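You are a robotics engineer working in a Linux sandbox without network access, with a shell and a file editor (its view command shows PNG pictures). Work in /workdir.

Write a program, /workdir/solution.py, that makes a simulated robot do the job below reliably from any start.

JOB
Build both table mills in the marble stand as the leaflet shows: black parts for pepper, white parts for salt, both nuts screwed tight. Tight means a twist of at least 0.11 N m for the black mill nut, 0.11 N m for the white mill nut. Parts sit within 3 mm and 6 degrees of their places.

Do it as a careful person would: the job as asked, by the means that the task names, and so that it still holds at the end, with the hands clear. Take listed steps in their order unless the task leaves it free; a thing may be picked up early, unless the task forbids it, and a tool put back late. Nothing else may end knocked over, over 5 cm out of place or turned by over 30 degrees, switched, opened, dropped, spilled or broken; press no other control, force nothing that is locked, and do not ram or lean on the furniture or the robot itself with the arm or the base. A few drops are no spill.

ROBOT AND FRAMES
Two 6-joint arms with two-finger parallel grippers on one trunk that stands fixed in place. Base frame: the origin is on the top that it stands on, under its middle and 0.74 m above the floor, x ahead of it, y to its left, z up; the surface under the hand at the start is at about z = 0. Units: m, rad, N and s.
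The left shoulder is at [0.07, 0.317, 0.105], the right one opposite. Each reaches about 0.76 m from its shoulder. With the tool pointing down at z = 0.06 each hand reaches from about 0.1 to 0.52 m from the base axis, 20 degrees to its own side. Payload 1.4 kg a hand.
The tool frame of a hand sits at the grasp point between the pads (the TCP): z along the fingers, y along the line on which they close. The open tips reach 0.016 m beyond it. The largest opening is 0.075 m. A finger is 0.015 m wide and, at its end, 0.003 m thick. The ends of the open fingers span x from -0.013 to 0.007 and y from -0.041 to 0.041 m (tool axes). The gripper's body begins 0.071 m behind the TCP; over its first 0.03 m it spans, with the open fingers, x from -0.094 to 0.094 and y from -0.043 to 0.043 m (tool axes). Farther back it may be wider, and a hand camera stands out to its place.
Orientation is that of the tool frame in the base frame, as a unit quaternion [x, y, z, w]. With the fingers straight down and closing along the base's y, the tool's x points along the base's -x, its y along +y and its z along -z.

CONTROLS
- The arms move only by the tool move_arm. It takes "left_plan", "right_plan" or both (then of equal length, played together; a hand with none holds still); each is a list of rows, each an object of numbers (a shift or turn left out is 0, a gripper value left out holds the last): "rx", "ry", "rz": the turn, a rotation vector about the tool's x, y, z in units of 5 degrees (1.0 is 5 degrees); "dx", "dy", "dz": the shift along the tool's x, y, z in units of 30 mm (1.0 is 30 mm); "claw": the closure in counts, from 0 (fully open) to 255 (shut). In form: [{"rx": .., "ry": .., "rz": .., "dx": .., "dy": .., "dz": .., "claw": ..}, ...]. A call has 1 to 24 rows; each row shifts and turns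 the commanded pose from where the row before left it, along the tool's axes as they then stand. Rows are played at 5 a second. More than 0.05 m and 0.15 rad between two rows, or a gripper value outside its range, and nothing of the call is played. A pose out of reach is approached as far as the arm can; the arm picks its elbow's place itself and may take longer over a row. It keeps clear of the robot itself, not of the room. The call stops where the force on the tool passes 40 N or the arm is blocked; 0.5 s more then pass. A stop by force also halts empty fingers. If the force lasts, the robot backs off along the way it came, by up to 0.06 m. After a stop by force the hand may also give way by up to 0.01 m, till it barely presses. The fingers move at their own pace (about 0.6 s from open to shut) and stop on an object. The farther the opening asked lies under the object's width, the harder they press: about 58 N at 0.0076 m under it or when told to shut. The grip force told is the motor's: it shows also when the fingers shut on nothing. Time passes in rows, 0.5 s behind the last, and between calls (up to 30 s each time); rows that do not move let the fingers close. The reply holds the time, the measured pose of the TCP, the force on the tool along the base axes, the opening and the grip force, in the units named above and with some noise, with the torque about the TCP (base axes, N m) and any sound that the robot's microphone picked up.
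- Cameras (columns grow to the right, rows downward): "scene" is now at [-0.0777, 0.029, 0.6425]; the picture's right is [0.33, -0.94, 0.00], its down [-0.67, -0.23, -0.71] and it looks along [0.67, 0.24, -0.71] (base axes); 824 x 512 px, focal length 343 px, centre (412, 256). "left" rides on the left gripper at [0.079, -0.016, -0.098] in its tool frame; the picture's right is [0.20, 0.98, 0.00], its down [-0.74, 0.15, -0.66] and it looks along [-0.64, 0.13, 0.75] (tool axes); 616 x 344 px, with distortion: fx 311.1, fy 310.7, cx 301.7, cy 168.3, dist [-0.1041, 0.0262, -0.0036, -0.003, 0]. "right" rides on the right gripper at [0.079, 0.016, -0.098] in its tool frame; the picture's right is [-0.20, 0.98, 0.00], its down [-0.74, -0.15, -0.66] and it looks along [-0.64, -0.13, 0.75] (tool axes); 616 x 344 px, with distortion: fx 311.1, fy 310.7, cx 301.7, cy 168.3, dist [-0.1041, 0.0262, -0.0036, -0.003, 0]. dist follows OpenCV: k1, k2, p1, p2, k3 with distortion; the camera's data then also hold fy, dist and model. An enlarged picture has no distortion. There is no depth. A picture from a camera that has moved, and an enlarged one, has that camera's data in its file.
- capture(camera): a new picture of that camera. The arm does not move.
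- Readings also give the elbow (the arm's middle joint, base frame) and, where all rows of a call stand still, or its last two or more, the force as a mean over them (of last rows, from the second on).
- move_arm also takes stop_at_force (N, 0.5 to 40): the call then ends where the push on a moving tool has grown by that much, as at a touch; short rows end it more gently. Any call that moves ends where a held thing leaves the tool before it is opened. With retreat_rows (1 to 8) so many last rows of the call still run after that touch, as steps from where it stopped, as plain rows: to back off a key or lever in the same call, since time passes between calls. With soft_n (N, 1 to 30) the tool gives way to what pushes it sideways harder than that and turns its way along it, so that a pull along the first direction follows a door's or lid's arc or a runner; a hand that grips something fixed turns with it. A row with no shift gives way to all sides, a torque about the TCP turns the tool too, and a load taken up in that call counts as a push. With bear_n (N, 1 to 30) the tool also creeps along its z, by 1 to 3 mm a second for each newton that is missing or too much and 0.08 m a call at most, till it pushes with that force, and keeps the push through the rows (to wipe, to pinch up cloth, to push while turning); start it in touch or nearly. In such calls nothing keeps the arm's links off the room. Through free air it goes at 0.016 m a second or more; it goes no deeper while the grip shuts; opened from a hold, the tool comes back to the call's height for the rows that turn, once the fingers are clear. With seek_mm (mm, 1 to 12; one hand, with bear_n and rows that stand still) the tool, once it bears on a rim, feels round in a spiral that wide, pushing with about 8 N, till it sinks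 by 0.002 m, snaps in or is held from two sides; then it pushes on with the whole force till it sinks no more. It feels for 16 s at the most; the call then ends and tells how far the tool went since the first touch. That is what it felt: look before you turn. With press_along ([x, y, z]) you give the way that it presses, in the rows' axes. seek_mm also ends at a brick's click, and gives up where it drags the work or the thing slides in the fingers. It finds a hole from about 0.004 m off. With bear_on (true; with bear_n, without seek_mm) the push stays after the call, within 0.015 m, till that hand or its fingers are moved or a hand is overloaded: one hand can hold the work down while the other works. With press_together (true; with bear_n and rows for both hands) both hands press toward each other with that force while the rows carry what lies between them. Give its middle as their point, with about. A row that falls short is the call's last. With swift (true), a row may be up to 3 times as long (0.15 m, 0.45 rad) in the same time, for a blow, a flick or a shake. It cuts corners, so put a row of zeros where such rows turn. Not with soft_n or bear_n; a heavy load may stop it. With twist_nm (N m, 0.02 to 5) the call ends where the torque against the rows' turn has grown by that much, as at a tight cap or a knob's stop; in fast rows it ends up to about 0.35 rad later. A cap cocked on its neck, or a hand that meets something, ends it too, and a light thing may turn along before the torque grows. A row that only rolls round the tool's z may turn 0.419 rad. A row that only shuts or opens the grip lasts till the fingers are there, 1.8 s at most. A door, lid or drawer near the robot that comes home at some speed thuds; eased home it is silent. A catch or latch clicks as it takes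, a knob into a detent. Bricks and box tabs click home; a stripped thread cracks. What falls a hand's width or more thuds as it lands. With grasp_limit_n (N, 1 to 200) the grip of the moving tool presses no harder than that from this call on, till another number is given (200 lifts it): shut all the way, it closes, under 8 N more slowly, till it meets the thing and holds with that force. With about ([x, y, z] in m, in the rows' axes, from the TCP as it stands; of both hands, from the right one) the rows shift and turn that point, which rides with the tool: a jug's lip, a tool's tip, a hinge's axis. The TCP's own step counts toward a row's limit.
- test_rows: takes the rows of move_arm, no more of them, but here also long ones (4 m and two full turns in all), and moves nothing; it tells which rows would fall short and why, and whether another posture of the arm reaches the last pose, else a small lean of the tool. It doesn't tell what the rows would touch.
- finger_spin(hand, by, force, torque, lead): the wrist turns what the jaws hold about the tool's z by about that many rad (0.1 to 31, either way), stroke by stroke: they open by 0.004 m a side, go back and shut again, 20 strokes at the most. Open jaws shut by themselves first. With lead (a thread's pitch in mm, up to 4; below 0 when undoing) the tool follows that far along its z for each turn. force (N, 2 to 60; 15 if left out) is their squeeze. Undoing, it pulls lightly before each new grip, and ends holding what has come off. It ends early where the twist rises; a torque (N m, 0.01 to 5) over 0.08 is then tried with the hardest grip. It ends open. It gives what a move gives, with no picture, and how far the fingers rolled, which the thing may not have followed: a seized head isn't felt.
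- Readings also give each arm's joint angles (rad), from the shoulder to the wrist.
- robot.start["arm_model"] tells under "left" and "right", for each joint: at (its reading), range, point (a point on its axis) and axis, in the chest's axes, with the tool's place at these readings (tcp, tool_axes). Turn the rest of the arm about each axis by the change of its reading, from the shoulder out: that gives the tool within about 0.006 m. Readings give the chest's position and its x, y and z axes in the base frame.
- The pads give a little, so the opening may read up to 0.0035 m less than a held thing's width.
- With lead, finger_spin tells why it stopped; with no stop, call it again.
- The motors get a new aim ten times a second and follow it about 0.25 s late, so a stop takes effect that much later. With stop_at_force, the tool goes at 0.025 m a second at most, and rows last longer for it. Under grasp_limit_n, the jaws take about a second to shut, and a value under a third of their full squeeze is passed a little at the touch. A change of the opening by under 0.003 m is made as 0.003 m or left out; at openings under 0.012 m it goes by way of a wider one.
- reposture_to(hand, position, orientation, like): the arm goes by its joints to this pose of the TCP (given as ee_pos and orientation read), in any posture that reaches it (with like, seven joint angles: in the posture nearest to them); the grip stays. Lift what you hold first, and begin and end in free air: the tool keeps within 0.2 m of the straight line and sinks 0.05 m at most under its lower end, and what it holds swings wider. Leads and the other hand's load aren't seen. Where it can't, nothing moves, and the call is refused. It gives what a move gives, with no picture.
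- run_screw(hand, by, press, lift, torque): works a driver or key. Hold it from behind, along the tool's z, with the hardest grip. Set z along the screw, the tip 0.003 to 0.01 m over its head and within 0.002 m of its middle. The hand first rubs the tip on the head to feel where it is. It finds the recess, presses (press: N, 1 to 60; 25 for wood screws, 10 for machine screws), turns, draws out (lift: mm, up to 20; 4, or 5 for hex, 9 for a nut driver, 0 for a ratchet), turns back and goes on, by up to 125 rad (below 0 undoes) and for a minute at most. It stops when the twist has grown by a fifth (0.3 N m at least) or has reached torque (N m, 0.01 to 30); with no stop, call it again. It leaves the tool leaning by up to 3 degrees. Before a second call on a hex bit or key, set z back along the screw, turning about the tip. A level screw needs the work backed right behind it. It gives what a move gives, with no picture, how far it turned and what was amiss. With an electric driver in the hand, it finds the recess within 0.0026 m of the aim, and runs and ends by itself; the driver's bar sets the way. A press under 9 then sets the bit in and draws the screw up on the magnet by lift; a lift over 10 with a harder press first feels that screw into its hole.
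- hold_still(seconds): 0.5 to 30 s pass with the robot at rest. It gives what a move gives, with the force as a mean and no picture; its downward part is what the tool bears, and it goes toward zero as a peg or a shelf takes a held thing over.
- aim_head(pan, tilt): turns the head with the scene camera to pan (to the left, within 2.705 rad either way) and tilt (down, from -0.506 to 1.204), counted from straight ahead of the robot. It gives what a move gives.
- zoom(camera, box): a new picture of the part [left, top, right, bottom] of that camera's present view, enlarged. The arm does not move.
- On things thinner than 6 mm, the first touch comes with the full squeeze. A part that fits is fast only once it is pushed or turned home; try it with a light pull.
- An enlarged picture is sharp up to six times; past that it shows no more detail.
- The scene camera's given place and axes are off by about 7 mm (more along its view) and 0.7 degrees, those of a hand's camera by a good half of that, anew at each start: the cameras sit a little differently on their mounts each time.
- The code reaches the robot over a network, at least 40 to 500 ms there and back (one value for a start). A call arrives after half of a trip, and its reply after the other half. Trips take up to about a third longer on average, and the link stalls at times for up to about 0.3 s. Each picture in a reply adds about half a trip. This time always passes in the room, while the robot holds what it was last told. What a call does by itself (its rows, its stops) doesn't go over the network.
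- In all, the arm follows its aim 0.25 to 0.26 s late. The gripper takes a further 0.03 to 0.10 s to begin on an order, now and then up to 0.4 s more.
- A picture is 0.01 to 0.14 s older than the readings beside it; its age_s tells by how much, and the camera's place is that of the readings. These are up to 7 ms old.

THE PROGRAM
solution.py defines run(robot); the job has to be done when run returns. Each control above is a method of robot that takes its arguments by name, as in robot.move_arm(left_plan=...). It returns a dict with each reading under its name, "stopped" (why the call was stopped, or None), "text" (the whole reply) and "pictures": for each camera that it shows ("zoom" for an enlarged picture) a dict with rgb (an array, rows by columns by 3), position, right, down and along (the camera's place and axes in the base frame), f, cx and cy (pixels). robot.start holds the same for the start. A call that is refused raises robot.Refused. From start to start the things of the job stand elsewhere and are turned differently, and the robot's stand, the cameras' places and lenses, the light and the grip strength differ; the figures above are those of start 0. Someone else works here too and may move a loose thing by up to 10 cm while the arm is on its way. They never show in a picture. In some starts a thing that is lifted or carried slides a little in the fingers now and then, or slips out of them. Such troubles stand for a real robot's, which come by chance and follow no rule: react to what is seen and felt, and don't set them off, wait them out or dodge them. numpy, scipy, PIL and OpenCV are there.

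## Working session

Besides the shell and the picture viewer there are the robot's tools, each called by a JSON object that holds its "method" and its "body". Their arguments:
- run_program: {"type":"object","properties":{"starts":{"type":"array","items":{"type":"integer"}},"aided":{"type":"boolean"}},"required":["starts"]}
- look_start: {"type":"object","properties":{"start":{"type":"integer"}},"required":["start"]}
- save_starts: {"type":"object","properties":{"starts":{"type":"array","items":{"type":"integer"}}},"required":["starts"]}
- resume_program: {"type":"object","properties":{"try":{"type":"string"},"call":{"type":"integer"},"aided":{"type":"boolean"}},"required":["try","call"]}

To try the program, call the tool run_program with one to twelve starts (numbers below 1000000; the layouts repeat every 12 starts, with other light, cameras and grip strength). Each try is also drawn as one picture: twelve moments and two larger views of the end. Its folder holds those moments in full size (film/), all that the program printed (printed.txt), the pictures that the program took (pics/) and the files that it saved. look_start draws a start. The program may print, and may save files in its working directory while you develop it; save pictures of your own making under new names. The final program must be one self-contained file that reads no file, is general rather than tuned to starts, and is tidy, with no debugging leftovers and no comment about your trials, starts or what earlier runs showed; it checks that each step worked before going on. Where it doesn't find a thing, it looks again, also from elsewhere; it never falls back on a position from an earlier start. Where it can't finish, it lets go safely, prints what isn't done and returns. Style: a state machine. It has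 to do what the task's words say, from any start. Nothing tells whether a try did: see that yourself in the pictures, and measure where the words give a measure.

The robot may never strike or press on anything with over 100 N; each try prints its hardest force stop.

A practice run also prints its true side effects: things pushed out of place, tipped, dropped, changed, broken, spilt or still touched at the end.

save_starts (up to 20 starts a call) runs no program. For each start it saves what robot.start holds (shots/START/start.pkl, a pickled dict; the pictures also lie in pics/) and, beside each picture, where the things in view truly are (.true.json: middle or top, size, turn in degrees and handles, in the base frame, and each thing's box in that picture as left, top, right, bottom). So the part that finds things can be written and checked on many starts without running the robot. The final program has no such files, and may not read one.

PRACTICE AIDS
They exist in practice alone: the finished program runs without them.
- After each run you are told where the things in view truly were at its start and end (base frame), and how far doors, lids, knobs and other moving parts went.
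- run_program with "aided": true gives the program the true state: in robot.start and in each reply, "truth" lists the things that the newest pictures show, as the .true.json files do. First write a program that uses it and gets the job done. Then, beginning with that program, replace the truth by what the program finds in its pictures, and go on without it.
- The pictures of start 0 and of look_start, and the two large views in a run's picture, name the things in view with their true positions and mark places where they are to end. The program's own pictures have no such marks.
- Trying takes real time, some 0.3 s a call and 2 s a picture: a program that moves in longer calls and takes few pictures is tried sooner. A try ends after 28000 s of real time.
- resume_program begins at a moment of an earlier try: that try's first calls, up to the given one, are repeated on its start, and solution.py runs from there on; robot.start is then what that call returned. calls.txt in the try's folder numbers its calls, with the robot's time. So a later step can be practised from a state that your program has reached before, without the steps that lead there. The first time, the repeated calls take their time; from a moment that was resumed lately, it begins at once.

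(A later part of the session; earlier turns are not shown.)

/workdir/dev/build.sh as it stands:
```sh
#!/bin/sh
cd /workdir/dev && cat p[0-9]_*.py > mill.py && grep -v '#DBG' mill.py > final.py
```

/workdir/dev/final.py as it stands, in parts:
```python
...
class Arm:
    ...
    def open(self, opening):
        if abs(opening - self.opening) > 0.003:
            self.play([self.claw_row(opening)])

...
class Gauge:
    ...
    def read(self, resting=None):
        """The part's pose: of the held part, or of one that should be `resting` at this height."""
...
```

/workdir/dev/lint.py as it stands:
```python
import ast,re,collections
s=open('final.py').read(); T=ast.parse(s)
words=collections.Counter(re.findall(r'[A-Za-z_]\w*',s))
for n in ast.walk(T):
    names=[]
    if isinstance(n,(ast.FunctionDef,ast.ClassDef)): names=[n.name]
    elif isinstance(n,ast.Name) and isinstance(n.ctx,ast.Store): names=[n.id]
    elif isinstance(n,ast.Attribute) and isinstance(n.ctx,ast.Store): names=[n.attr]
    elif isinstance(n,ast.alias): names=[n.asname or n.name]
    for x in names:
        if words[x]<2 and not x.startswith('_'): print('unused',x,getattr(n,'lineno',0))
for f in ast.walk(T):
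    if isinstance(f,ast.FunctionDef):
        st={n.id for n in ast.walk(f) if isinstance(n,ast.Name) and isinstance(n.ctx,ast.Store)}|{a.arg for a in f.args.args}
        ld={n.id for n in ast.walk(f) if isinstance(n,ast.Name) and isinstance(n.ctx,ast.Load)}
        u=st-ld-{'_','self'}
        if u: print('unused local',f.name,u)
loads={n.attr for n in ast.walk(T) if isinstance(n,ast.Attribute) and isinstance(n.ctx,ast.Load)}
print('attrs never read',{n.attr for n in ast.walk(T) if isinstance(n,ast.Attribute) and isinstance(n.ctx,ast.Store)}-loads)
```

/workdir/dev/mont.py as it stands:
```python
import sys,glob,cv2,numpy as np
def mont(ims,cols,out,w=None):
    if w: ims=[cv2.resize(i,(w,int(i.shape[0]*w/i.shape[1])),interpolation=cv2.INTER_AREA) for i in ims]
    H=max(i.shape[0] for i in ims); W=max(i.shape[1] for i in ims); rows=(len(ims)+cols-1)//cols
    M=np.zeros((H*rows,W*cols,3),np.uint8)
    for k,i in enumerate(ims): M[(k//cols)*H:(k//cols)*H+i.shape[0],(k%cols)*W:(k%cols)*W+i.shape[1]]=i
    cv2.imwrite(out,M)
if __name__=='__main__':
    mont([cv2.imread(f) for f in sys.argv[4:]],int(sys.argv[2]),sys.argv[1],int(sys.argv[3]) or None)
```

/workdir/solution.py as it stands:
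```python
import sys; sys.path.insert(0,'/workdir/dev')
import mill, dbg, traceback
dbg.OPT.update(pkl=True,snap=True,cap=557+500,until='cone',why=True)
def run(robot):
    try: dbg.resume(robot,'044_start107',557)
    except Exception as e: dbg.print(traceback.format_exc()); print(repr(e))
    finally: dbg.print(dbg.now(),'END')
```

```bash
cd /workdir/dev; sed -n 645,770p ../runs/042_start105/calls.txt | cut -c1-170 | head -130; cat ../runs/042_start105/printed.txt | head -40
```

```text
645 608.9 s move_arm
646 608.9 s zoom
647 609.1 s test_rows
648 614.3 s move_arm
649 619.1 s move_arm
650 619.1 s zoom
651 624.8 s zoom
652 625.0 s zoom
653 625.1 s zoom
654 626.9 s zoom
655 627.2 s zoom
656 628.6 s move_arm
657 628.7 s zoom
658 628.9 s zoom
659 629.0 s zoom
660 630.2 s move_arm
661 630.2 s zoom
662 630.4 s zoom
663 630.5 s zoom
664 633.0 s move_arm
665 633.0 s zoom
666 633.2 s zoom
667 633.4 s zoom
668 634.5 s move_arm
669 634.6 s zoom
670 634.8 s zoom
671 634.9 s zoom
672 636.0 s move_arm
673 636.1 s zoom
674 636.3 s zoom
675 636.4 s zoom
676 638.8 s move_arm
677 638.8 s zoom
678 639.0 s zoom
679 639.1 s zoom
680 641.4 s move_arm
681 641.4 s zoom
682 641.6 s zoom
683 641.7 s zoom
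684 644.1 s move_arm
685 644.2 s zoom
686 644.4 s zoom
687 644.5 s zoom
688 646.9 s move_arm
689 646.9 s zoom
690 647.1 s zoom
691 647.2 s zoom
692 649.6 s move_arm
693 649.7 s zoom
694 649.9 s zoom
695 650.0 s zoom
696 651.5 s move_arm
697 651.6 s zoom
698 651.8 s zoom
699 651.9 s zoom
700 652.9 s move_arm
701 653.0 s zoom
702 653.1 s zoom
703 653.3 s zoom
704 655.6 s move_arm
705 655.6 s zoom
706 655.8 s zoom
707 655.9 s zoom
708 658.2 s move_arm
709 658.2 s zoom
710 658.4 s zoom
711 658.6 s zoom
712 660.8 s move_arm
713 660.9 s zoom
714 661.1 s zoom
715 661.2 s zoom
716 663.6 s move_arm
717 663.7 s zoom
718 663.8 s zoom
719 664.0 s zoom
720 665.6 s move_arm
721 665.7 s zoom
722 665.9 s zoom
723 666.0 s zoom
724 668.2 s move_arm
725 668.3 s zoom
726 668.4 s zoom
727 668.6 s zoom
728 670.8 s move_arm
729 670.9 s zoom
730 671.1 s zoom
731 671.2 s zoom
732 673.4 s move_arm
733 673.5 s zoom
734 673.7 s zoom
735 673.8 s zoom
736 676.1 s move_arm
737 676.1 s zoom
738 676.3 s zoom
739 676.4 s zoom
740 678.0 s move_arm
741 678.1 s zoom
742 678.3 s zoom
743 678.4 s zoom
744 680.8 s move_arm
745 680.8 s zoom
746 681.0 s zoom
747 681.1 s zoom
748 683.4 s move_arm
749 683.4 s zoom
750 683.5 s zoom
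751 683.6 s zoom
752 685.9 s move_arm
753 686.0 s zoom
754 686.2 s zoom
755 686.3 s zoom
756 688.7 s move_arm
757 688.8 s zoom
758 688.9 s zoom
759 689.0 s zoom
760 690.6 s move_arm
761 690.6 s zoom
762 690.8 s zoom
763 690.9 s zoom
764 694.2 s move_arm
765 699.0 s move_arm
766 699.0 s zoom
767 699.2 s zoom
768 699.3 s zoom
769 699.4 s zoom
770 699.5 s zoom
the jar of the pepper mill is in place
the jar of the salt mill is in place
the spring of the pepper mill is in place
the spring of the salt mill is in place
the ring of the pepper mill is in place
the ring of the salt mill is in place
deliver: the left arm stopped in row 6 (left hand): the held thing left the tool
the cone of the pepper mill is in place
the cone of the salt mill is in place
fit_in: the crown keeps catching on the pepper mill
fit_in: the crown keeps catching on the pepper mill
the crown of the pepper mill is in place
the crown of the salt mill is in place
the nut of the pepper mill is in place
the nut of the pepper mill is tight
deliver: the left arm stopped in row 11 (left hand): the held thing left the tool
the nut of the salt mill is in place
the nut of the salt mill is tight
both mills are built
```

```bash
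cd /workdir/dev; cat p9_job.py; cat pics.py
```

```text
# ---------------------------------------------------------------------------------- the job

class Job:
    """The state machine: each state is a method that does its work and returns the next state."""

    MOST_TROUBLES = 24      # on one step

    def __init__(self, robot):
        self.crew = Crew(robot)
        self.world = self.crew.world
        self.scout, self.picker, self.fitter = Scout(self.crew), Picker(self.crew), Fitter(self.crew)
        self.mill = self.grasp = self.gauge = None      # what is being worked on, and how
        self.troubles = 0

    def run(self):
        state = self.wake
        while state and self.troubles <= self.MOST_TROUBLES:
            self.picker.whim = 0.3 * max(self.troubles - 2, 0)
            try:
                state = state()
            except (Trouble, *UNRECKONABLE) as trouble:
                if not isinstance(trouble, Trouble): print(__import__("traceback").format_exc())  #DBG
                print(f"{state.__name__}: {trouble}")
                self.troubles += 1
                state = self.recover
        if state:
            self.give_up()

    def wake(self):
        self.crew.wake()
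        return self.survey

    def survey(self):
        for arm in self.crew.arms:
            if not arm.load:
                self.crew.park(arm)
        self.scout.survey()
        return self.deliver if any(arm.load for arm in self.crew.arms) else self.choose

    def choose(self):
        """Takes the leaflet's steps in their order, each for both mills."""
        for arm in self.crew.arms:
            self.crew.park(arm)
        if not self.scout.unchanged():
            return self.survey
        mills = sorted(self.world.mills, key=lambda mill: -mill.well[1])
        for self.mill in mills:
            if not self.mill.checked:
                return self.check
            if not self.mill.needs() and not self.mill.tight:
                return self.screw
        if not self.world.wanted():
            return self.inspect
        most = max(len(mill.needs()) for mill in mills)
        for self.mill in (mill for mill in mills if len(mill.needs()) == most):
            things = [thing for thing in self.world.loose if thing.label == self.mill.needs()[0]]
            if things:
                self.grasp, self.scout.lost_at = self.picker.choose(things, self.mill), things[0].middle
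                if self.grasp is None:
                    self.world.loose = [thing for thing in self.world.loose if thing not in things]
                    raise Trouble(f"neither hand can get at the {things[0]}")
                return self.pick
        return self.search

    def search(self):
        kind, colour = self.mill.needs()[0]
        while not any(thing.label == (kind, colour) for thing in self.world.loose):
            if not self.scout.search():
                self.scout.mistaken.clear()
                self.mill.add(kind)     # unchecked: it may have fallen into place
                self.troubles += 2
                raise Trouble(f"a {colour} {kind} is nowhere to be seen")
        return self.choose

    def pick(self):
        thing = self.grasp.thing
        self.scout.lost_at = thing.middle
        try:
            if self.grasp.stroke is not None:
                self.troubles += 1
                self.picker.shove(self.grasp)
                return self.survey
            if self.picker.pick(self.grasp):
                return self.deliver
        except Gone:
            self.world.loose.remove(thing)
            self.scout.mistaken.append(thing)
            raise
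        self.troubles += 1
        return self.choose

    def deliver(self):
        """Fits the part in; or, if this hand cannot do so as it holds it, stands it up for the left hand."""
        arm = next(arm for arm in self.crew.arms if arm.load)
        thing = arm.load
        fitting = arm is self.crew.left and thing.tries < 2
        berth = self.fitter.berth(self.mill, thing.kind, arm.grip) if fitting else None
        if berth is None:
            self.troubles += 1
            self.picker.put_down(arm)
            return self.survey
        thing.tries += 1
        self.gauge = self.fitter.approach(self.mill, thing.kind, berth)
        return self.fit_in

    def fit_in(self):
        self.fitter.fit_in(self.gauge)
        return self.check

    def check(self):
        """Looks whether the mill's newest part sits right; after a mishap, two cameras have to see it."""
        mill, kind, witnesses = self.mill, self.mill.parts[-1], 1 if self.gauge else 2
        self.gauge = self.gauge or self.fitter.approach(mill, kind, self.fitter.hover(mill, kind, HOLDS[kind]))
        try:
            if not self.fitter.seated(self.gauge, witnesses):
                return self.regrip
        except Gone:
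            mill.remove()
            raise
        print(f"the {kind} of the {mill} is in place")
        mill.checked, self.gauge, self.troubles = True, None, 0
        self.crew.park(self.crew.right)
        return self.screw if kind == "nut" else self.choose

    def regrip(self):
        """Takes hold of a part that sits wrongly on its mill, to fit it in again."""
        gauge, arm = self.gauge, self.crew.left
        print(f"the {gauge.kind} of the {self.mill} does not sit right")
        self.troubles += 2
        pose = gauge.frame * gauge.place
        grip = tips_at(pose.on_axis(HOLDS[gauge.kind]), arm.pose.R).inverse() * pose
        self.picker.close_in(arm, Thing(gauge.kind, self.mill.colour, pose), pose, grip, [(gauge.base, gauge.frame)])
        self.mill.remove()
        beside = norm(gauge.spot) > 0.004
        self.fitter.lift(gauge, max(0.007, (HOVERS[gauge.kind] - gauge.place.p[2]) * beside))
        return self.fit_in

    def screw(self):
        self.fitter.screw(self.mill)
        print(f"the nut of the {self.mill} is tight")
        self.troubles = 0
        return self.choose

    def inspect(self):
        """A last look from above, with both hands clear."""
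        crooked = []
        for mill in self.world.mills:
            view = self.crew.head.look(mill.well + mill.shape.corners, 0.02)
            fit = Fit(view, mill.shape, Pose(mill.well), 0.005, 0.05, screens=[(STAND, self.world.stand)]).run()
            if fit.score < 0.4 or angle_between(fit.pose.axis, UP) > 0.1:
                crooked.append(f"not done: the {mill} does not seem to stand straight in its well")
        print("\n".join(crooked) or "both mills are built")

    def free_hand(self, arm):
        """Draws a hand out of where it was working; a part that it lost over a mill may have fallen into place."""
        tips = arm.pose.point(TIPS)
        mills = [mill for mill in self.world.mills if mill.well is not None]
        over = next((mill for mill in mills if norm((tips - mill.well)[:2]) < 0.03), None)
        if arm.load and not (arm.holding() and arm.load.label in self.mill.needs()):
            if over is self.mill and arm.load.label in over.needs():
                over.add(arm.load.kind)
            arm.let_go()
        if arm.load and over:
            rise = over.well[2] + HOVERS[arm.load.kind] - (arm.pose * arm.grip).p[2]
            arm.slide(arm.pose.shifted(UP * max(rise, 0.0)), step=0.006)
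        elif not arm.load and (over or tips[2] < 0.1):
            arm.slide(arm.pose.shifted(-arm.pose.axis * 0.05), step=0.008)

    def recover(self):
        self.gauge = None
        for arm in self.crew.arms:
            self.free_hand(arm)
        return self.survey if self.crew.head else self.wake

    def give_up(self):
        """Stands what the hands hold on the table, parks the arms and tells what is not done."""
        for arm in self.crew.arms:
            for step in (self.free_hand, self.picker.put_down, self.crew.park):
                try:
                    if arm.load or step != self.picker.put_down:
                        step(arm)
                except (Trouble, *UNRECKONABLE) as trouble:
                    print(trouble)
        for mill in self.world.mills:
            if not mill.checked:
                print(f"not done: the {mill.parts[-1]} of the {mill} was not seen in its place")
            if mill.needs():
                print(f"not done: the {mill} lacks its {', '.join(kind for kind, _ in mill.needs())}")
            elif not mill.tight:
                print(f"not done: the nut of the {mill} is not tight")


def run(robot):
    Job(robot).run()
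"""pics.py RUN cols width calls... : raw pictures by call number"""
import sys,glob,cv2,os,json,numpy as np
from mont import mont
def picfiles(run):
    R=glob.glob(f'/workdir/runs/{run}*')[0]
    F=[f for f in sorted(glob.glob(R+'/pics/*.png'),key=lambda f:int(os.path.basename(f).split('_')[0])) if not os.path.basename(f).startswith('000')]
    L=[int(l.split()[0]) for l in open(R+'/calls.txt') if l[0].isdigit() and l.split()[3] in('zoom','capture')]
    return dict(zip(L[::-1],F[::-1]))
if __name__=='__main__':
    P=picfiles(sys.argv[1]); ims=[]
    for a in sys.argv[4:]:
        lo,hi=(a.split('-')*2)[:2]
        for n in range(int(lo),int(hi)+1):
            if n in P:
                im=(255*(cv2.imread(P[n])/255.)**(1/1.3)).astype(np.uint8); cv2.putText(im,str(n),(4,18),0,.7,(255,255,0),2); ims.append(cv2.resize(im,(824,512)) if im.shape[1]==824 else cv2.copyMakeBorder(cv2.resize(im,(824,460)),0,52,0,0,0))
    mont(ims,int(sys.argv[2]),'/tmp/a.png',int(sys.argv[3]) or None)
```

```bash
cd /workdir/dev; python pics.py 042_start105 3 640 677-679 685-687 705-707 749-751
```

```text
(no output)
```

View /tmp/a.png

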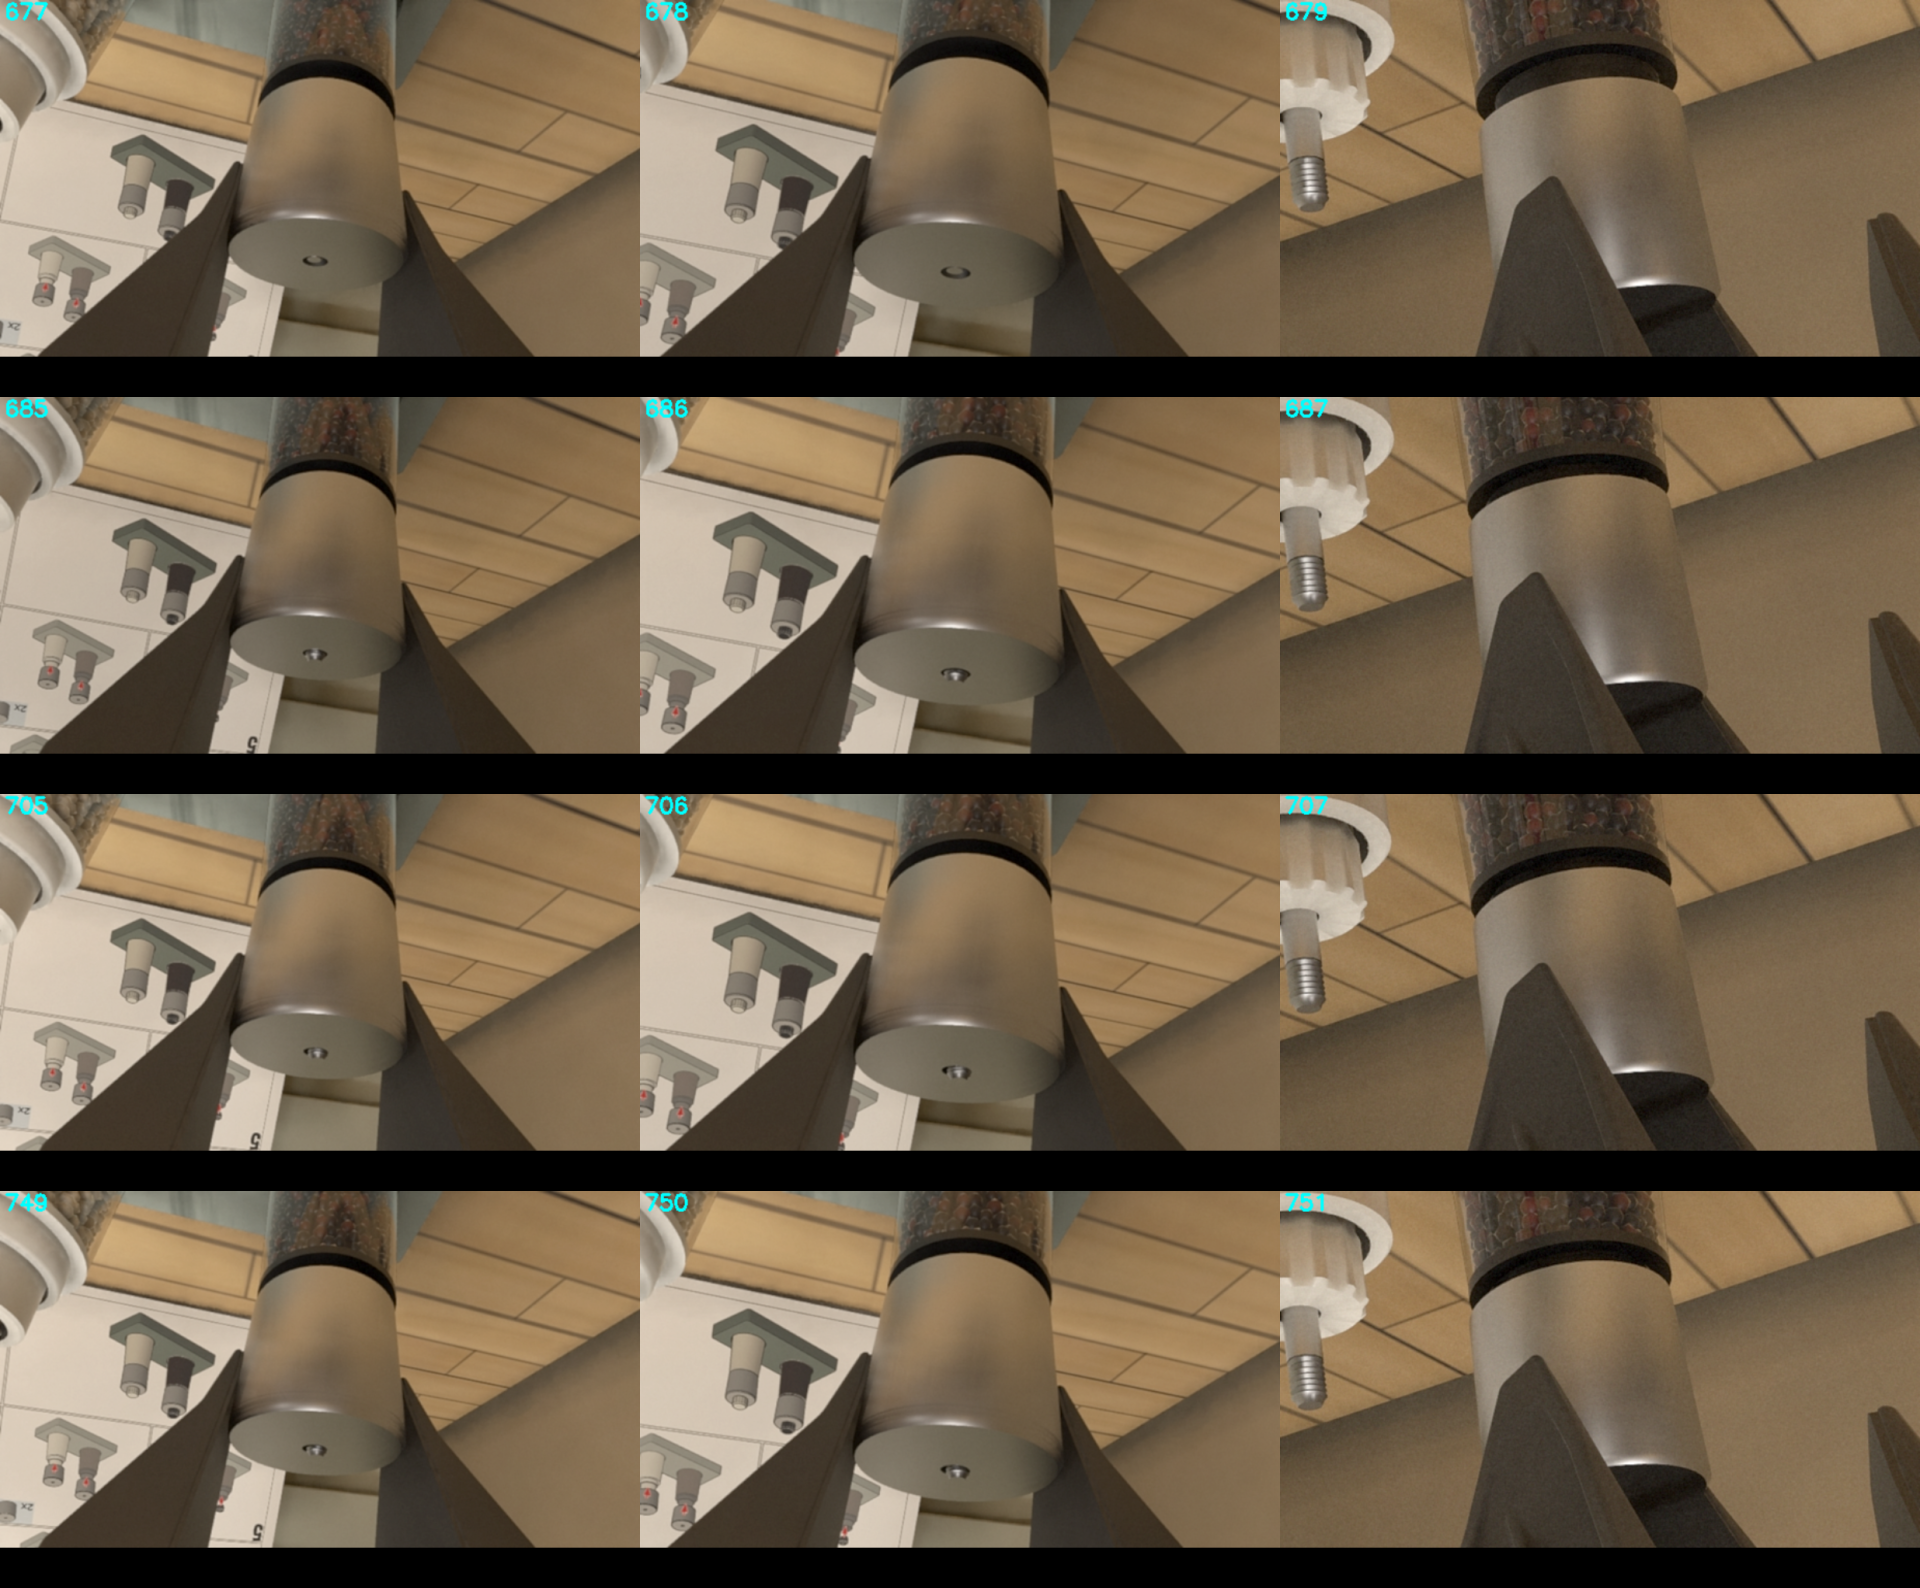

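```bash
cd /workdir/dev; grep -n "GATES\b\|^SEATS\|^RELEASES\|^HOVERS\|^HOLDS" -A2 p4_world.py p6_plan.py p1_base.py | head -50; grep -n "crown" p4_world.py | head; ls ../runs/042_start105; cat g.sh
```

```text
6:STEPS = ("jar", "spring", "ring", "cone", "crown", "nut")       # the leaflet's order
7:STEEL = ("spring", "crown")                                     # these fit either mill
calls.txt
film
film.png
pics
printed.txt
solution.py
#!/bin/sh
# g.sh RUN from to [cols]: compact log between call numbers
awk -v a=$2 -v b=$3 '{n=$1; if($1=="stop"||$1=="look"||$1=="grip"||$1=="stroke"||$1=="recog"||$1=="!"||$1=="search"||$1=="peck")n=$2; gsub(/\[/,"",n); if(n+0>0)c=n+0; if(c>=a&&c<=b)print}' /workdir/runs/$1*/log.txt | sed 's/  */ /g; s/\[ /[/g; s/ \]/]/g; s/the force on the tool chan/F/' | cut -c1-${4:-150}
```

```bash
cd /workdir/dev; grep -n "^GATES" -B8 -A14 final.py; grep -n "^SHAPES" -B40 -A16 final.py | sed -n 1,90p
```

```text
1858-
1859-# How high over a part's underside the fingertips take it.
1860-HOLDS = {"jar": 0.076, "spring": 0.011, "ring": 0.012, "cone": 0.009, "crown": 0.025, "nut": 0.005}
1861-# The tilts from which a part rights itself.
1862-TOPPLES = {"jar": 0.25, "spring": 0.55, "ring": 0.8, "cone": 0.5, "crown": 0.65, "nut": 0.8}
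1863-GRIP_FORCE = 30
1864-# Heights of a part's underside over the well's floor: where it may catch on its way in, each with the
1865-# play that it has there; and where it is let go.
1866:GATES = {"jar": [(0.014, 1.2 * MM)], "spring": [(0.148, 1.5 * MM), (0.140, 0.7 * MM)],
1867-         "ring": [(0.148, 4 * MM), (0.102, 0.95 * MM)], "cone": [(0.148, 1.5 * MM), (0.140, 0.6 * MM)],
1868-         "crown": [(0.148, 4 * MM), (0.103, 1.2 * MM), (0.096, 0.7 * MM)], "nut": [(0.149, 1.2 * MM)]}
1869-HOVERS = {kind: gates[0][0] + 0.025 for kind, gates in GATES.items()}
1870-RELEASES = {"jar": 0.0, "spring": 0.112, "ring": 0.096, "cone": 0.120, "crown": 0.090, "nut": 0.146}
1871-
1872-
1873-class Gone(Trouble):
1874-    """A part is not where it was thought to be."""
1875-
1876-
1877-def table_leans(kind, hold):
1878-    """The leans at which the hand can stand a part on the table that it holds at this height of it."""
1879-    return np.arange(-0.5, 0.62 + 7.5 * (hold if kind == "jar" else SHAPES[kind].height / 2), 0.05)
1880-
409-    """The outlines of both fingertips as the hand's own camera sees them, in the tool's frame."""
410-    back = [(6, 2.9, 15.5), (6.6, 3.8, 9.6), (7.2, 4.5, 2.6), (8, 5.1, -5.4), (8, 8.4, -17.4)]
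411-    pad = [(5.4, 0.15, 15), (-4.5, 0.15, 15), (-13.3, 0.15, 4.6), (-26, 0.15, -11.4)]
412-    lines = [([(x, side * (opening / MM / 2 + y), z) for x, y, z in line], 1.0)
413-             for side in (-1, 1) for line in (back, pad)]
414-    return Block(PALM.corners / MM, lines)
415-
416-
417-def finger(side):
418-    """One finger as two blocks, in the tool's frame but with its pad on y = 0; the first has its outlines."""
419-    end = [(-36, -18, 7), (-13.3, 4.6, 4.5), (-5.3, 15.8, 3), (5.8, 15.8, 3), (7.2, 2.6, 4.5), (8.2, -18, 8.5)]
420-    root = [(8.5, -18, 9), (-38, -18, 7), (9, -45, 30), (-95, -50, 20), (9, -70, 30), (-95, -70, 20)]
421-    faces = [[[(x, side * thickness * outer, z) for x, z, thickness in piece] for outer in (0, 1)]
422-             for piece in (end, root)]
423-    return [Block(faces[0][0] + faces[0][1], [(face, 1.0) for face in faces[0]]), Block(faces[1][0] + faces[1][1])]
424-
425-
426-FINGERS = {side: finger(side) for side in (-1, 1)}
427-PALM = Block(list(itertools.product((-95, 12), (-45, 45), (-85, -60))))
428-
429-
430-def finger_pair(near, opening):
431-    """The outlines of both fingers' ends, in the tool's frame, as they look from the side `near`."""
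432-    lines = [(line / MM + (0, side * opening / MM / 2, 0), weight) for side in (near, -near)
433-             for line, weight in FINGERS[side][0].lines]
434-    return Block(np.vstack([line for line, _ in lines[:2]]), lines[:3])
435-
436-
437-# The inner ends of the plates that the arms stand on, in the base frame.
438-PLATES = Block([(x, y, z) for x in (24, 96) for y in (-300, 300) for z in (0, 2)],
439-               [([(x, side * y, 2) for x, y in ((24, 265), (24, 205), (29, 200), (91, 200), (96, 205), (96, 250))], 1.0)
440-                for side in (-1, 1)]
441-               + [(circle(x, y, 2, 3)[::5], 1.0) for x in (40, 80) for y in (-250, -210, 210, 250)])
442-# The stand's wells lie along its x; its labels lie toward -y.
443-WELLS = [vec(x, 0.008, 0.012) for x in (-0.055, 0.055)]
444-LABELS = [vec(x, -0.037, 0.026) for x in (-0.055, 0.055)]
445-STAND = Block.slab(210, 100, 26, [(circle(x, 8, 26, 29.3), 1.5) for x in (-55, 55)])
446-PEGS = [vec(x, 0.0, 0.009) for x in (-0.081, -0.027, 0.027, 0.081)]
447-BOARD = Block.slab(210, 44, 9)
448-PEG = Block.slab(5, 5, 11)
449:SHAPES = {
450-    "jar": Turned(
451-        [[(0, 0), (25, 0), (28, 4), (25.7, 88), (25.5, 90), (20.8, 90), (20.8, 100), (19.8, 102), (17.7, 102),
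452-          (17.5, 96), (3, 96), (3, 146.5), (1.8, 148), (0, 148)]],
453-        [(27.6, 6, 25.4, 84, 0.3), (20.8, 91, 20.7, 100, 1), (3, 97, 3, 139, 1), (2.75, 140, 2.75, 146.3, 2)],
454-        [(25.5, 90, 1), (25.6, 87.8, 0.4), (19.8, 102, 0.7), (17.7, 102, 0.7), (20.8, 90, 0.3), (17.5, 96, 0.3),
455-         (27, 1, 0.3), (1.9, 148, 1)],
456-        [(28, 0, 90), (21, 90, 102), (3, 102, 148)], (90, 102, 19.5)),
457-    "spring": Turned(
458-        [[(4.8, 0), (6.3, 0), (6.3, 16), (4.8, 16)]],
459-        [(6.2, 1, 6.2, 15, 1)],
460-        [(6.15, 0.5, 1), (6.15, 15.5, 1), (4.72, 15.8, 0.7), (4.72, 0.2, 0.7)], reversible=True),
461-    "ring": Turned(
462-        [[(13, 0), (16.3, 0), (17, 23), (16.3, 24), (13, 24)]],
463-        [(16.75, 1, 16.9, 23, 1)],
464-        [(16.6, 0.4, 1), (16.9, 23.4, 1), (13, 24, 1), (13, 0, 1)], reversible=True),
465-    "cone": Turned(
```

```bash
cd /workdir/dev; python pics.py 042_start105 3 640 1012-1045; sed -n 995,1045p ../runs/042_start105/calls.txt | awk '{printf "%s:%s ",$1,$4}'
```

```text
995:move_arm 996:move_arm 997:zoom 998:zoom 999:zoom 1000:zoom 1001:zoom 1002:zoom 1003:move_arm 1004:zoom 1005:zoom 1006:zoom 1007:move_arm 1008:zoom 1009:zoom 1010:zoom 1011:move_arm 1012:zoom 1013:zoom 1014:zoom 1015:move_arm 1016:zoom 1017:zoom 1018:zoom 1019:move_arm 1020:zoom 1021:zoom 1022:zoom 1023:move_arm 1024:zoom 1025:zoom 1026:zoom 1027:move_arm 1028:zoom 1029:zoom 1030:zoom 1031:move_arm 1032:zoom 1033:zoom 1034:zoom 1035:move_arm 1036:zoom 1037:zoom 1038:zoom 1039:move_arm 1040:move_arm 1041:zoom 1042:zoom 1043:zoom 1044:zoom 1045:zoom 
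```

```bash
cd /workdir/dev; python pics.py 042_start105 3 640 1024-1038 1043-1045; grep -n '"crown": Turned' -A8 final.py;  grep -n '"cone": Turned' -A8 final.py
```

```text
469:    "crown": Turned(
470-        [[(22, 0), (25.7, 0), (27, 48), (25.6, 50), (3.7, 50), (3.7, 44), (22, 44)]],
471-        [(25.7, 1, 27, 47, 1)],
472-        [(25.5, 0.3, 0.5), (25.7, 50, 1), (26.9, 48, 0.3), (3.7, 50, 3), (22, 0, 0.5)], face=(46, 50, 18)),
473-    "nut": Turned(
474-        [[(0, 12), (3.2, 12), (3.2, 0), (12.3, 0), (13, 1), (13, 14.5), (11, 17), (0, 17)]],
475-        [(13.05, 1, 13.05, 14.5, 1)],
476-        [(12.6, 0.4, 1), (13.05, 14.5, 0.3), (11.05, 17, 1), (3.2, 0, 1.5)]),
477-}
465:    "cone": Turned(
466-        [[(3.6, 0), (8.2, 0), (11.7, 10), (11.7, 19), (9, 20), (3.6, 20)]],
467-        [(8.65, 0.5, 11.8, 10, 1), (11.8, 10, 11.8, 18.5, 1)],
468-        [(8.35, 0, 1), (11.8, 10, 0.3), (11.75, 19, 0.7), (3.65, 20, 1.5), (3.65, 0, 1.5)]),
469-    "crown": Turned(
470-        [[(22, 0), (25.7, 0), (27, 48), (25.6, 50), (3.7, 50), (3.7, 44), (22, 44)]],
471-        [(25.7, 1, 27, 47, 1)],
472-        [(25.5, 0.3, 0.5), (25.7, 50, 1), (26.9, 48, 0.3), (3.7, 50, 3), (22, 0, 0.5)], face=(46, 50, 18)),
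473-    "nut": Turned(
```

View /tmp/a.png

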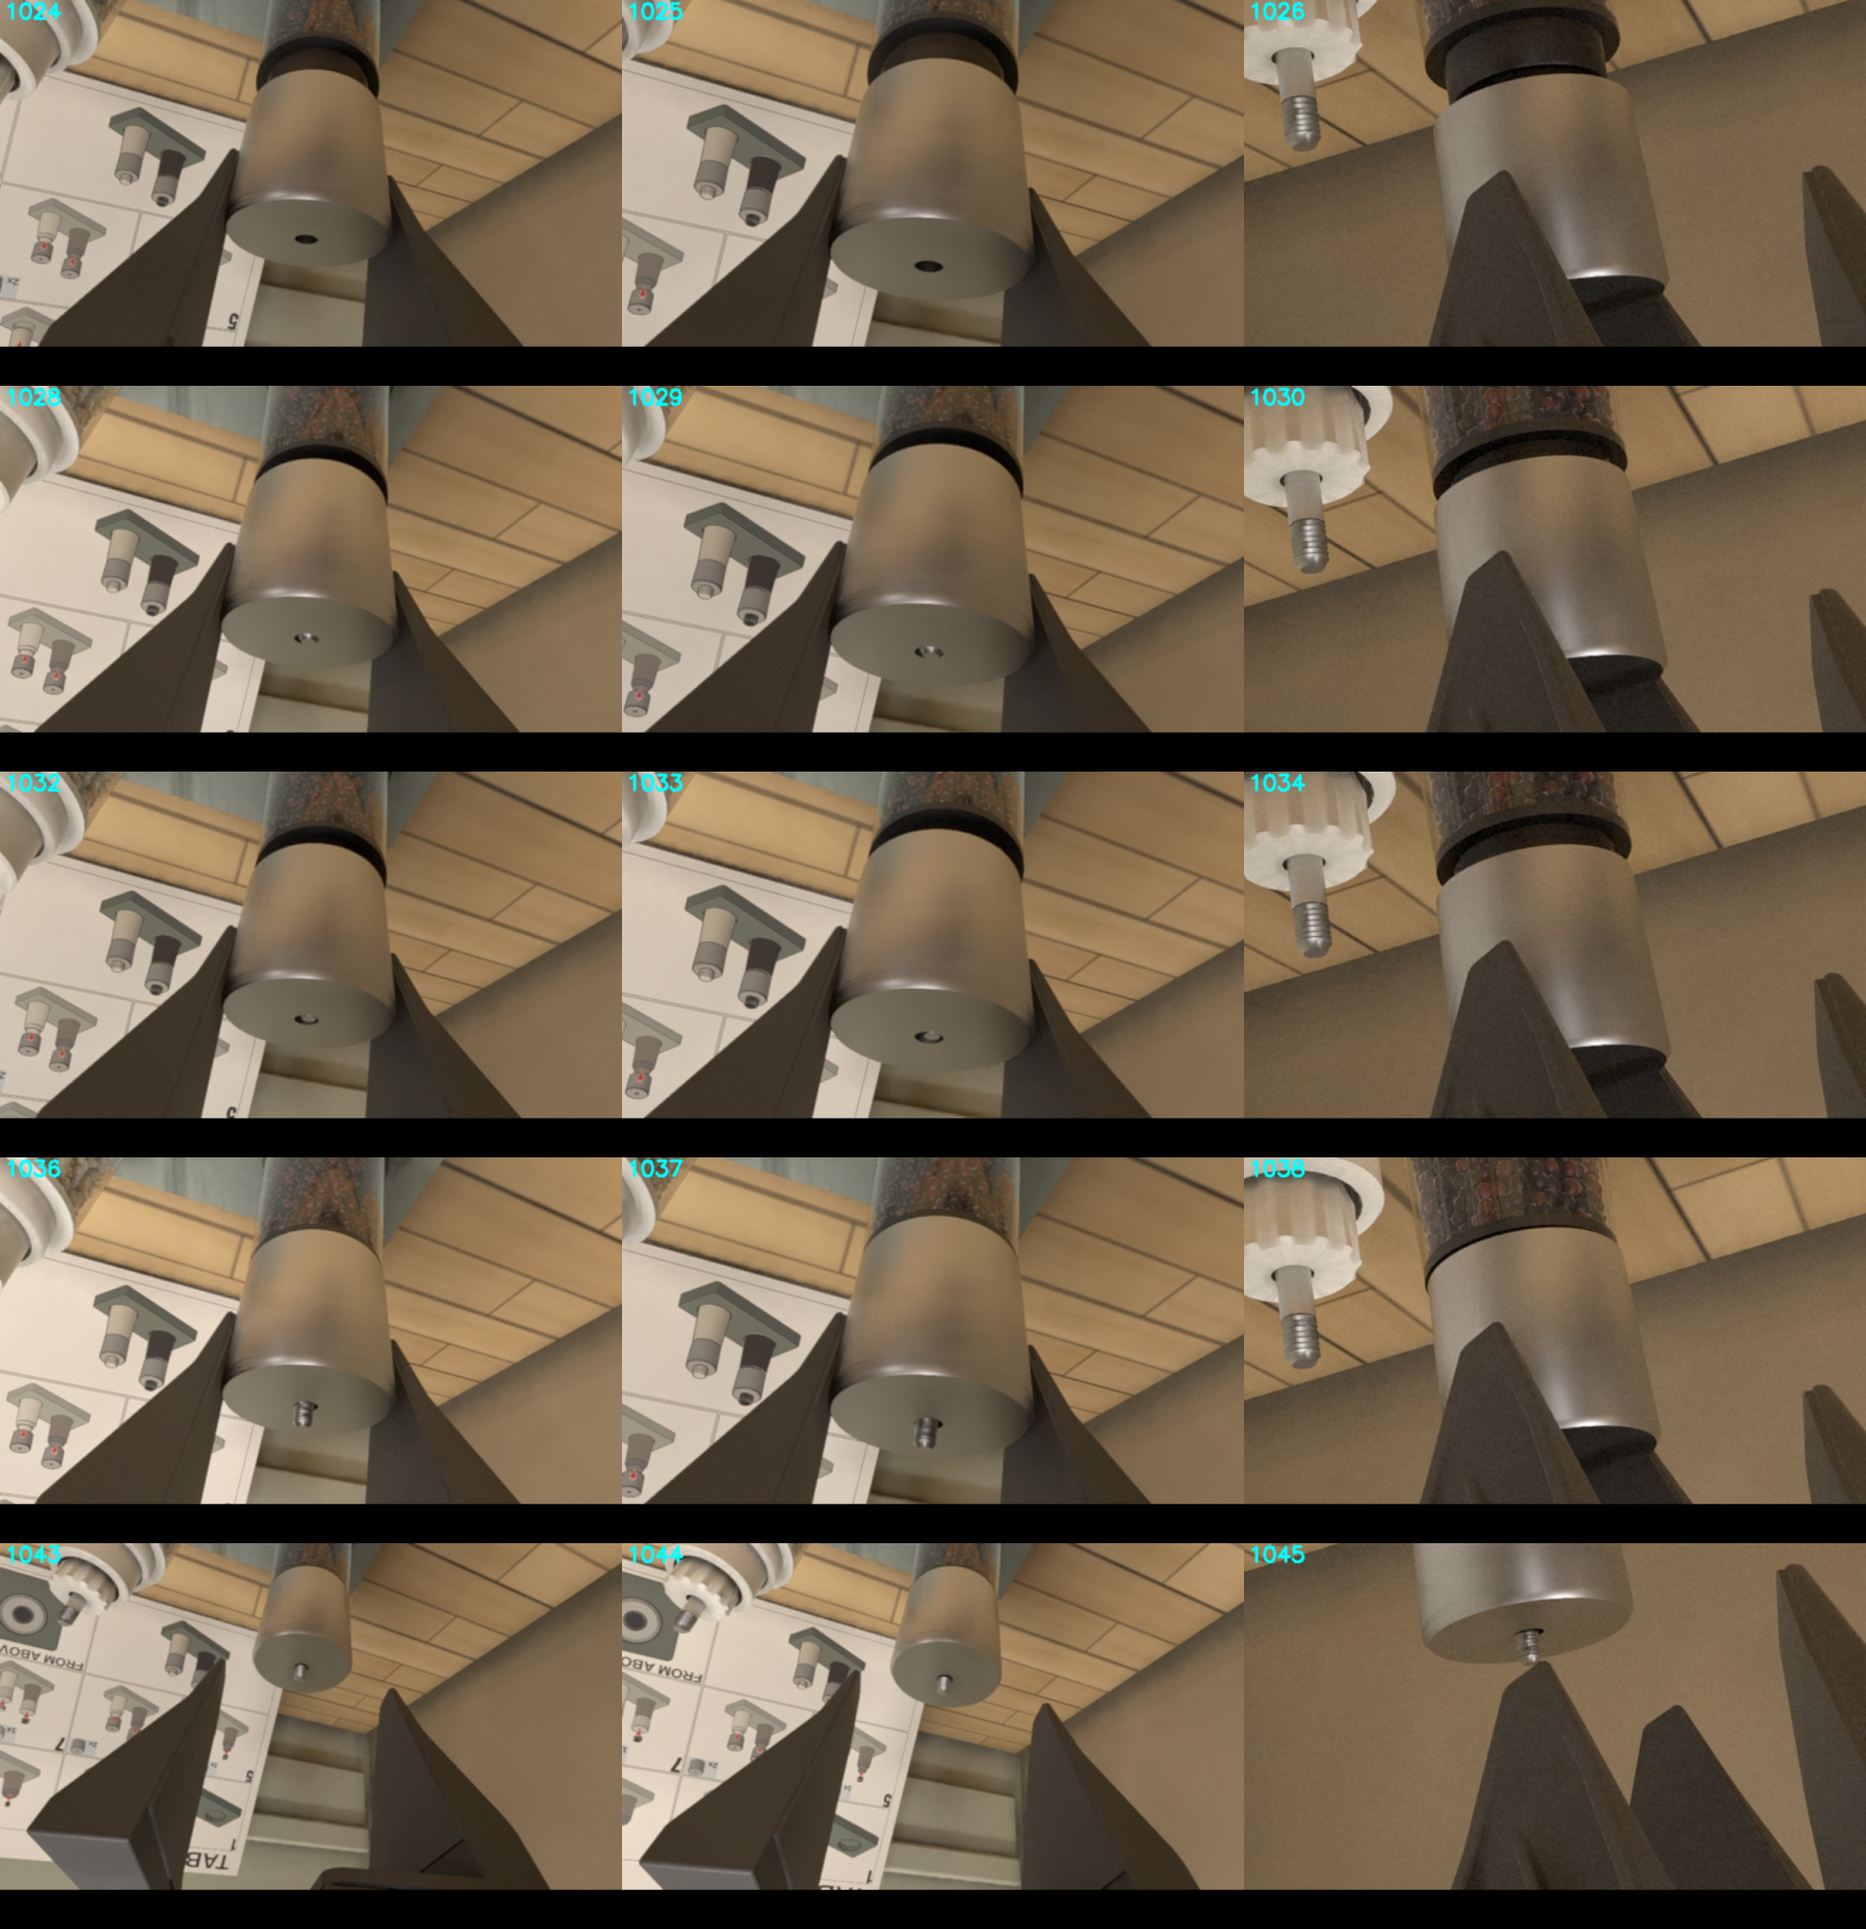

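```bash
cd /workdir/dev; sh build.sh; python lint.py; awk 'length>120' final.py; cp final.py ../solution.py; python -c "import ast;ast.parse(open('/workdir/solution.py').read())"; grep -c DBG ../solution.py; du -sh ../runs; df -h /workdir | tail -1
```

```text
unused local try_out {'kinds', 'lying'}
attrs never read set()
0
47G	../runs
/dev/vda        252G   49G   34G  60% /
```

```bash
cd /workdir/runs; du -s --block-size=1M * | awk '{split($2,a,"_"); s[a[1]]+=$1} END{for(k in s) print k, s[k]}' | sort | awk '{printf "%s:%s ",$1,$2}'; echo; grep -ho "runs/[0-9*\[]*[^'\"]*" ../dev/t5[0-9].py | sort | uniq
```

```text
002:9 003:6 004:26 005:48 006:14 007:87 008:8 009:23 010:23 011:21 012:24 013:1164 014:5 015:5 016:5 017:11 018:21 019:10 020:20 021:20 022:5 023:5 024:5 025:3040 026:87 027:4277 028:10 029:152 030:3671 031:6967 032:354 033:102 034:6887 035:2 036:10345 037:177 038:18 039:6299 040:136 041:297 042:2815 043:9 044:320 045:79 
runs/034_start*
runs/039_start66
runs/039_start71/snap/{sys.argv[1]}.pkl
runs/044_start107/snap/{sys.argv[1]}.pkl
runs/0[234]*/log.txt
runs/0[34]*/log.txt
runs/{r}*
```

```bash
cd /workdir/runs; rm -rf 013_*/ov 025_*/ov 027_*/ov 030_*/ov 031_*/ov; df -h /workdir | tail -1
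```

```text
/dev/vda        252G   46G   36G  56% /
```

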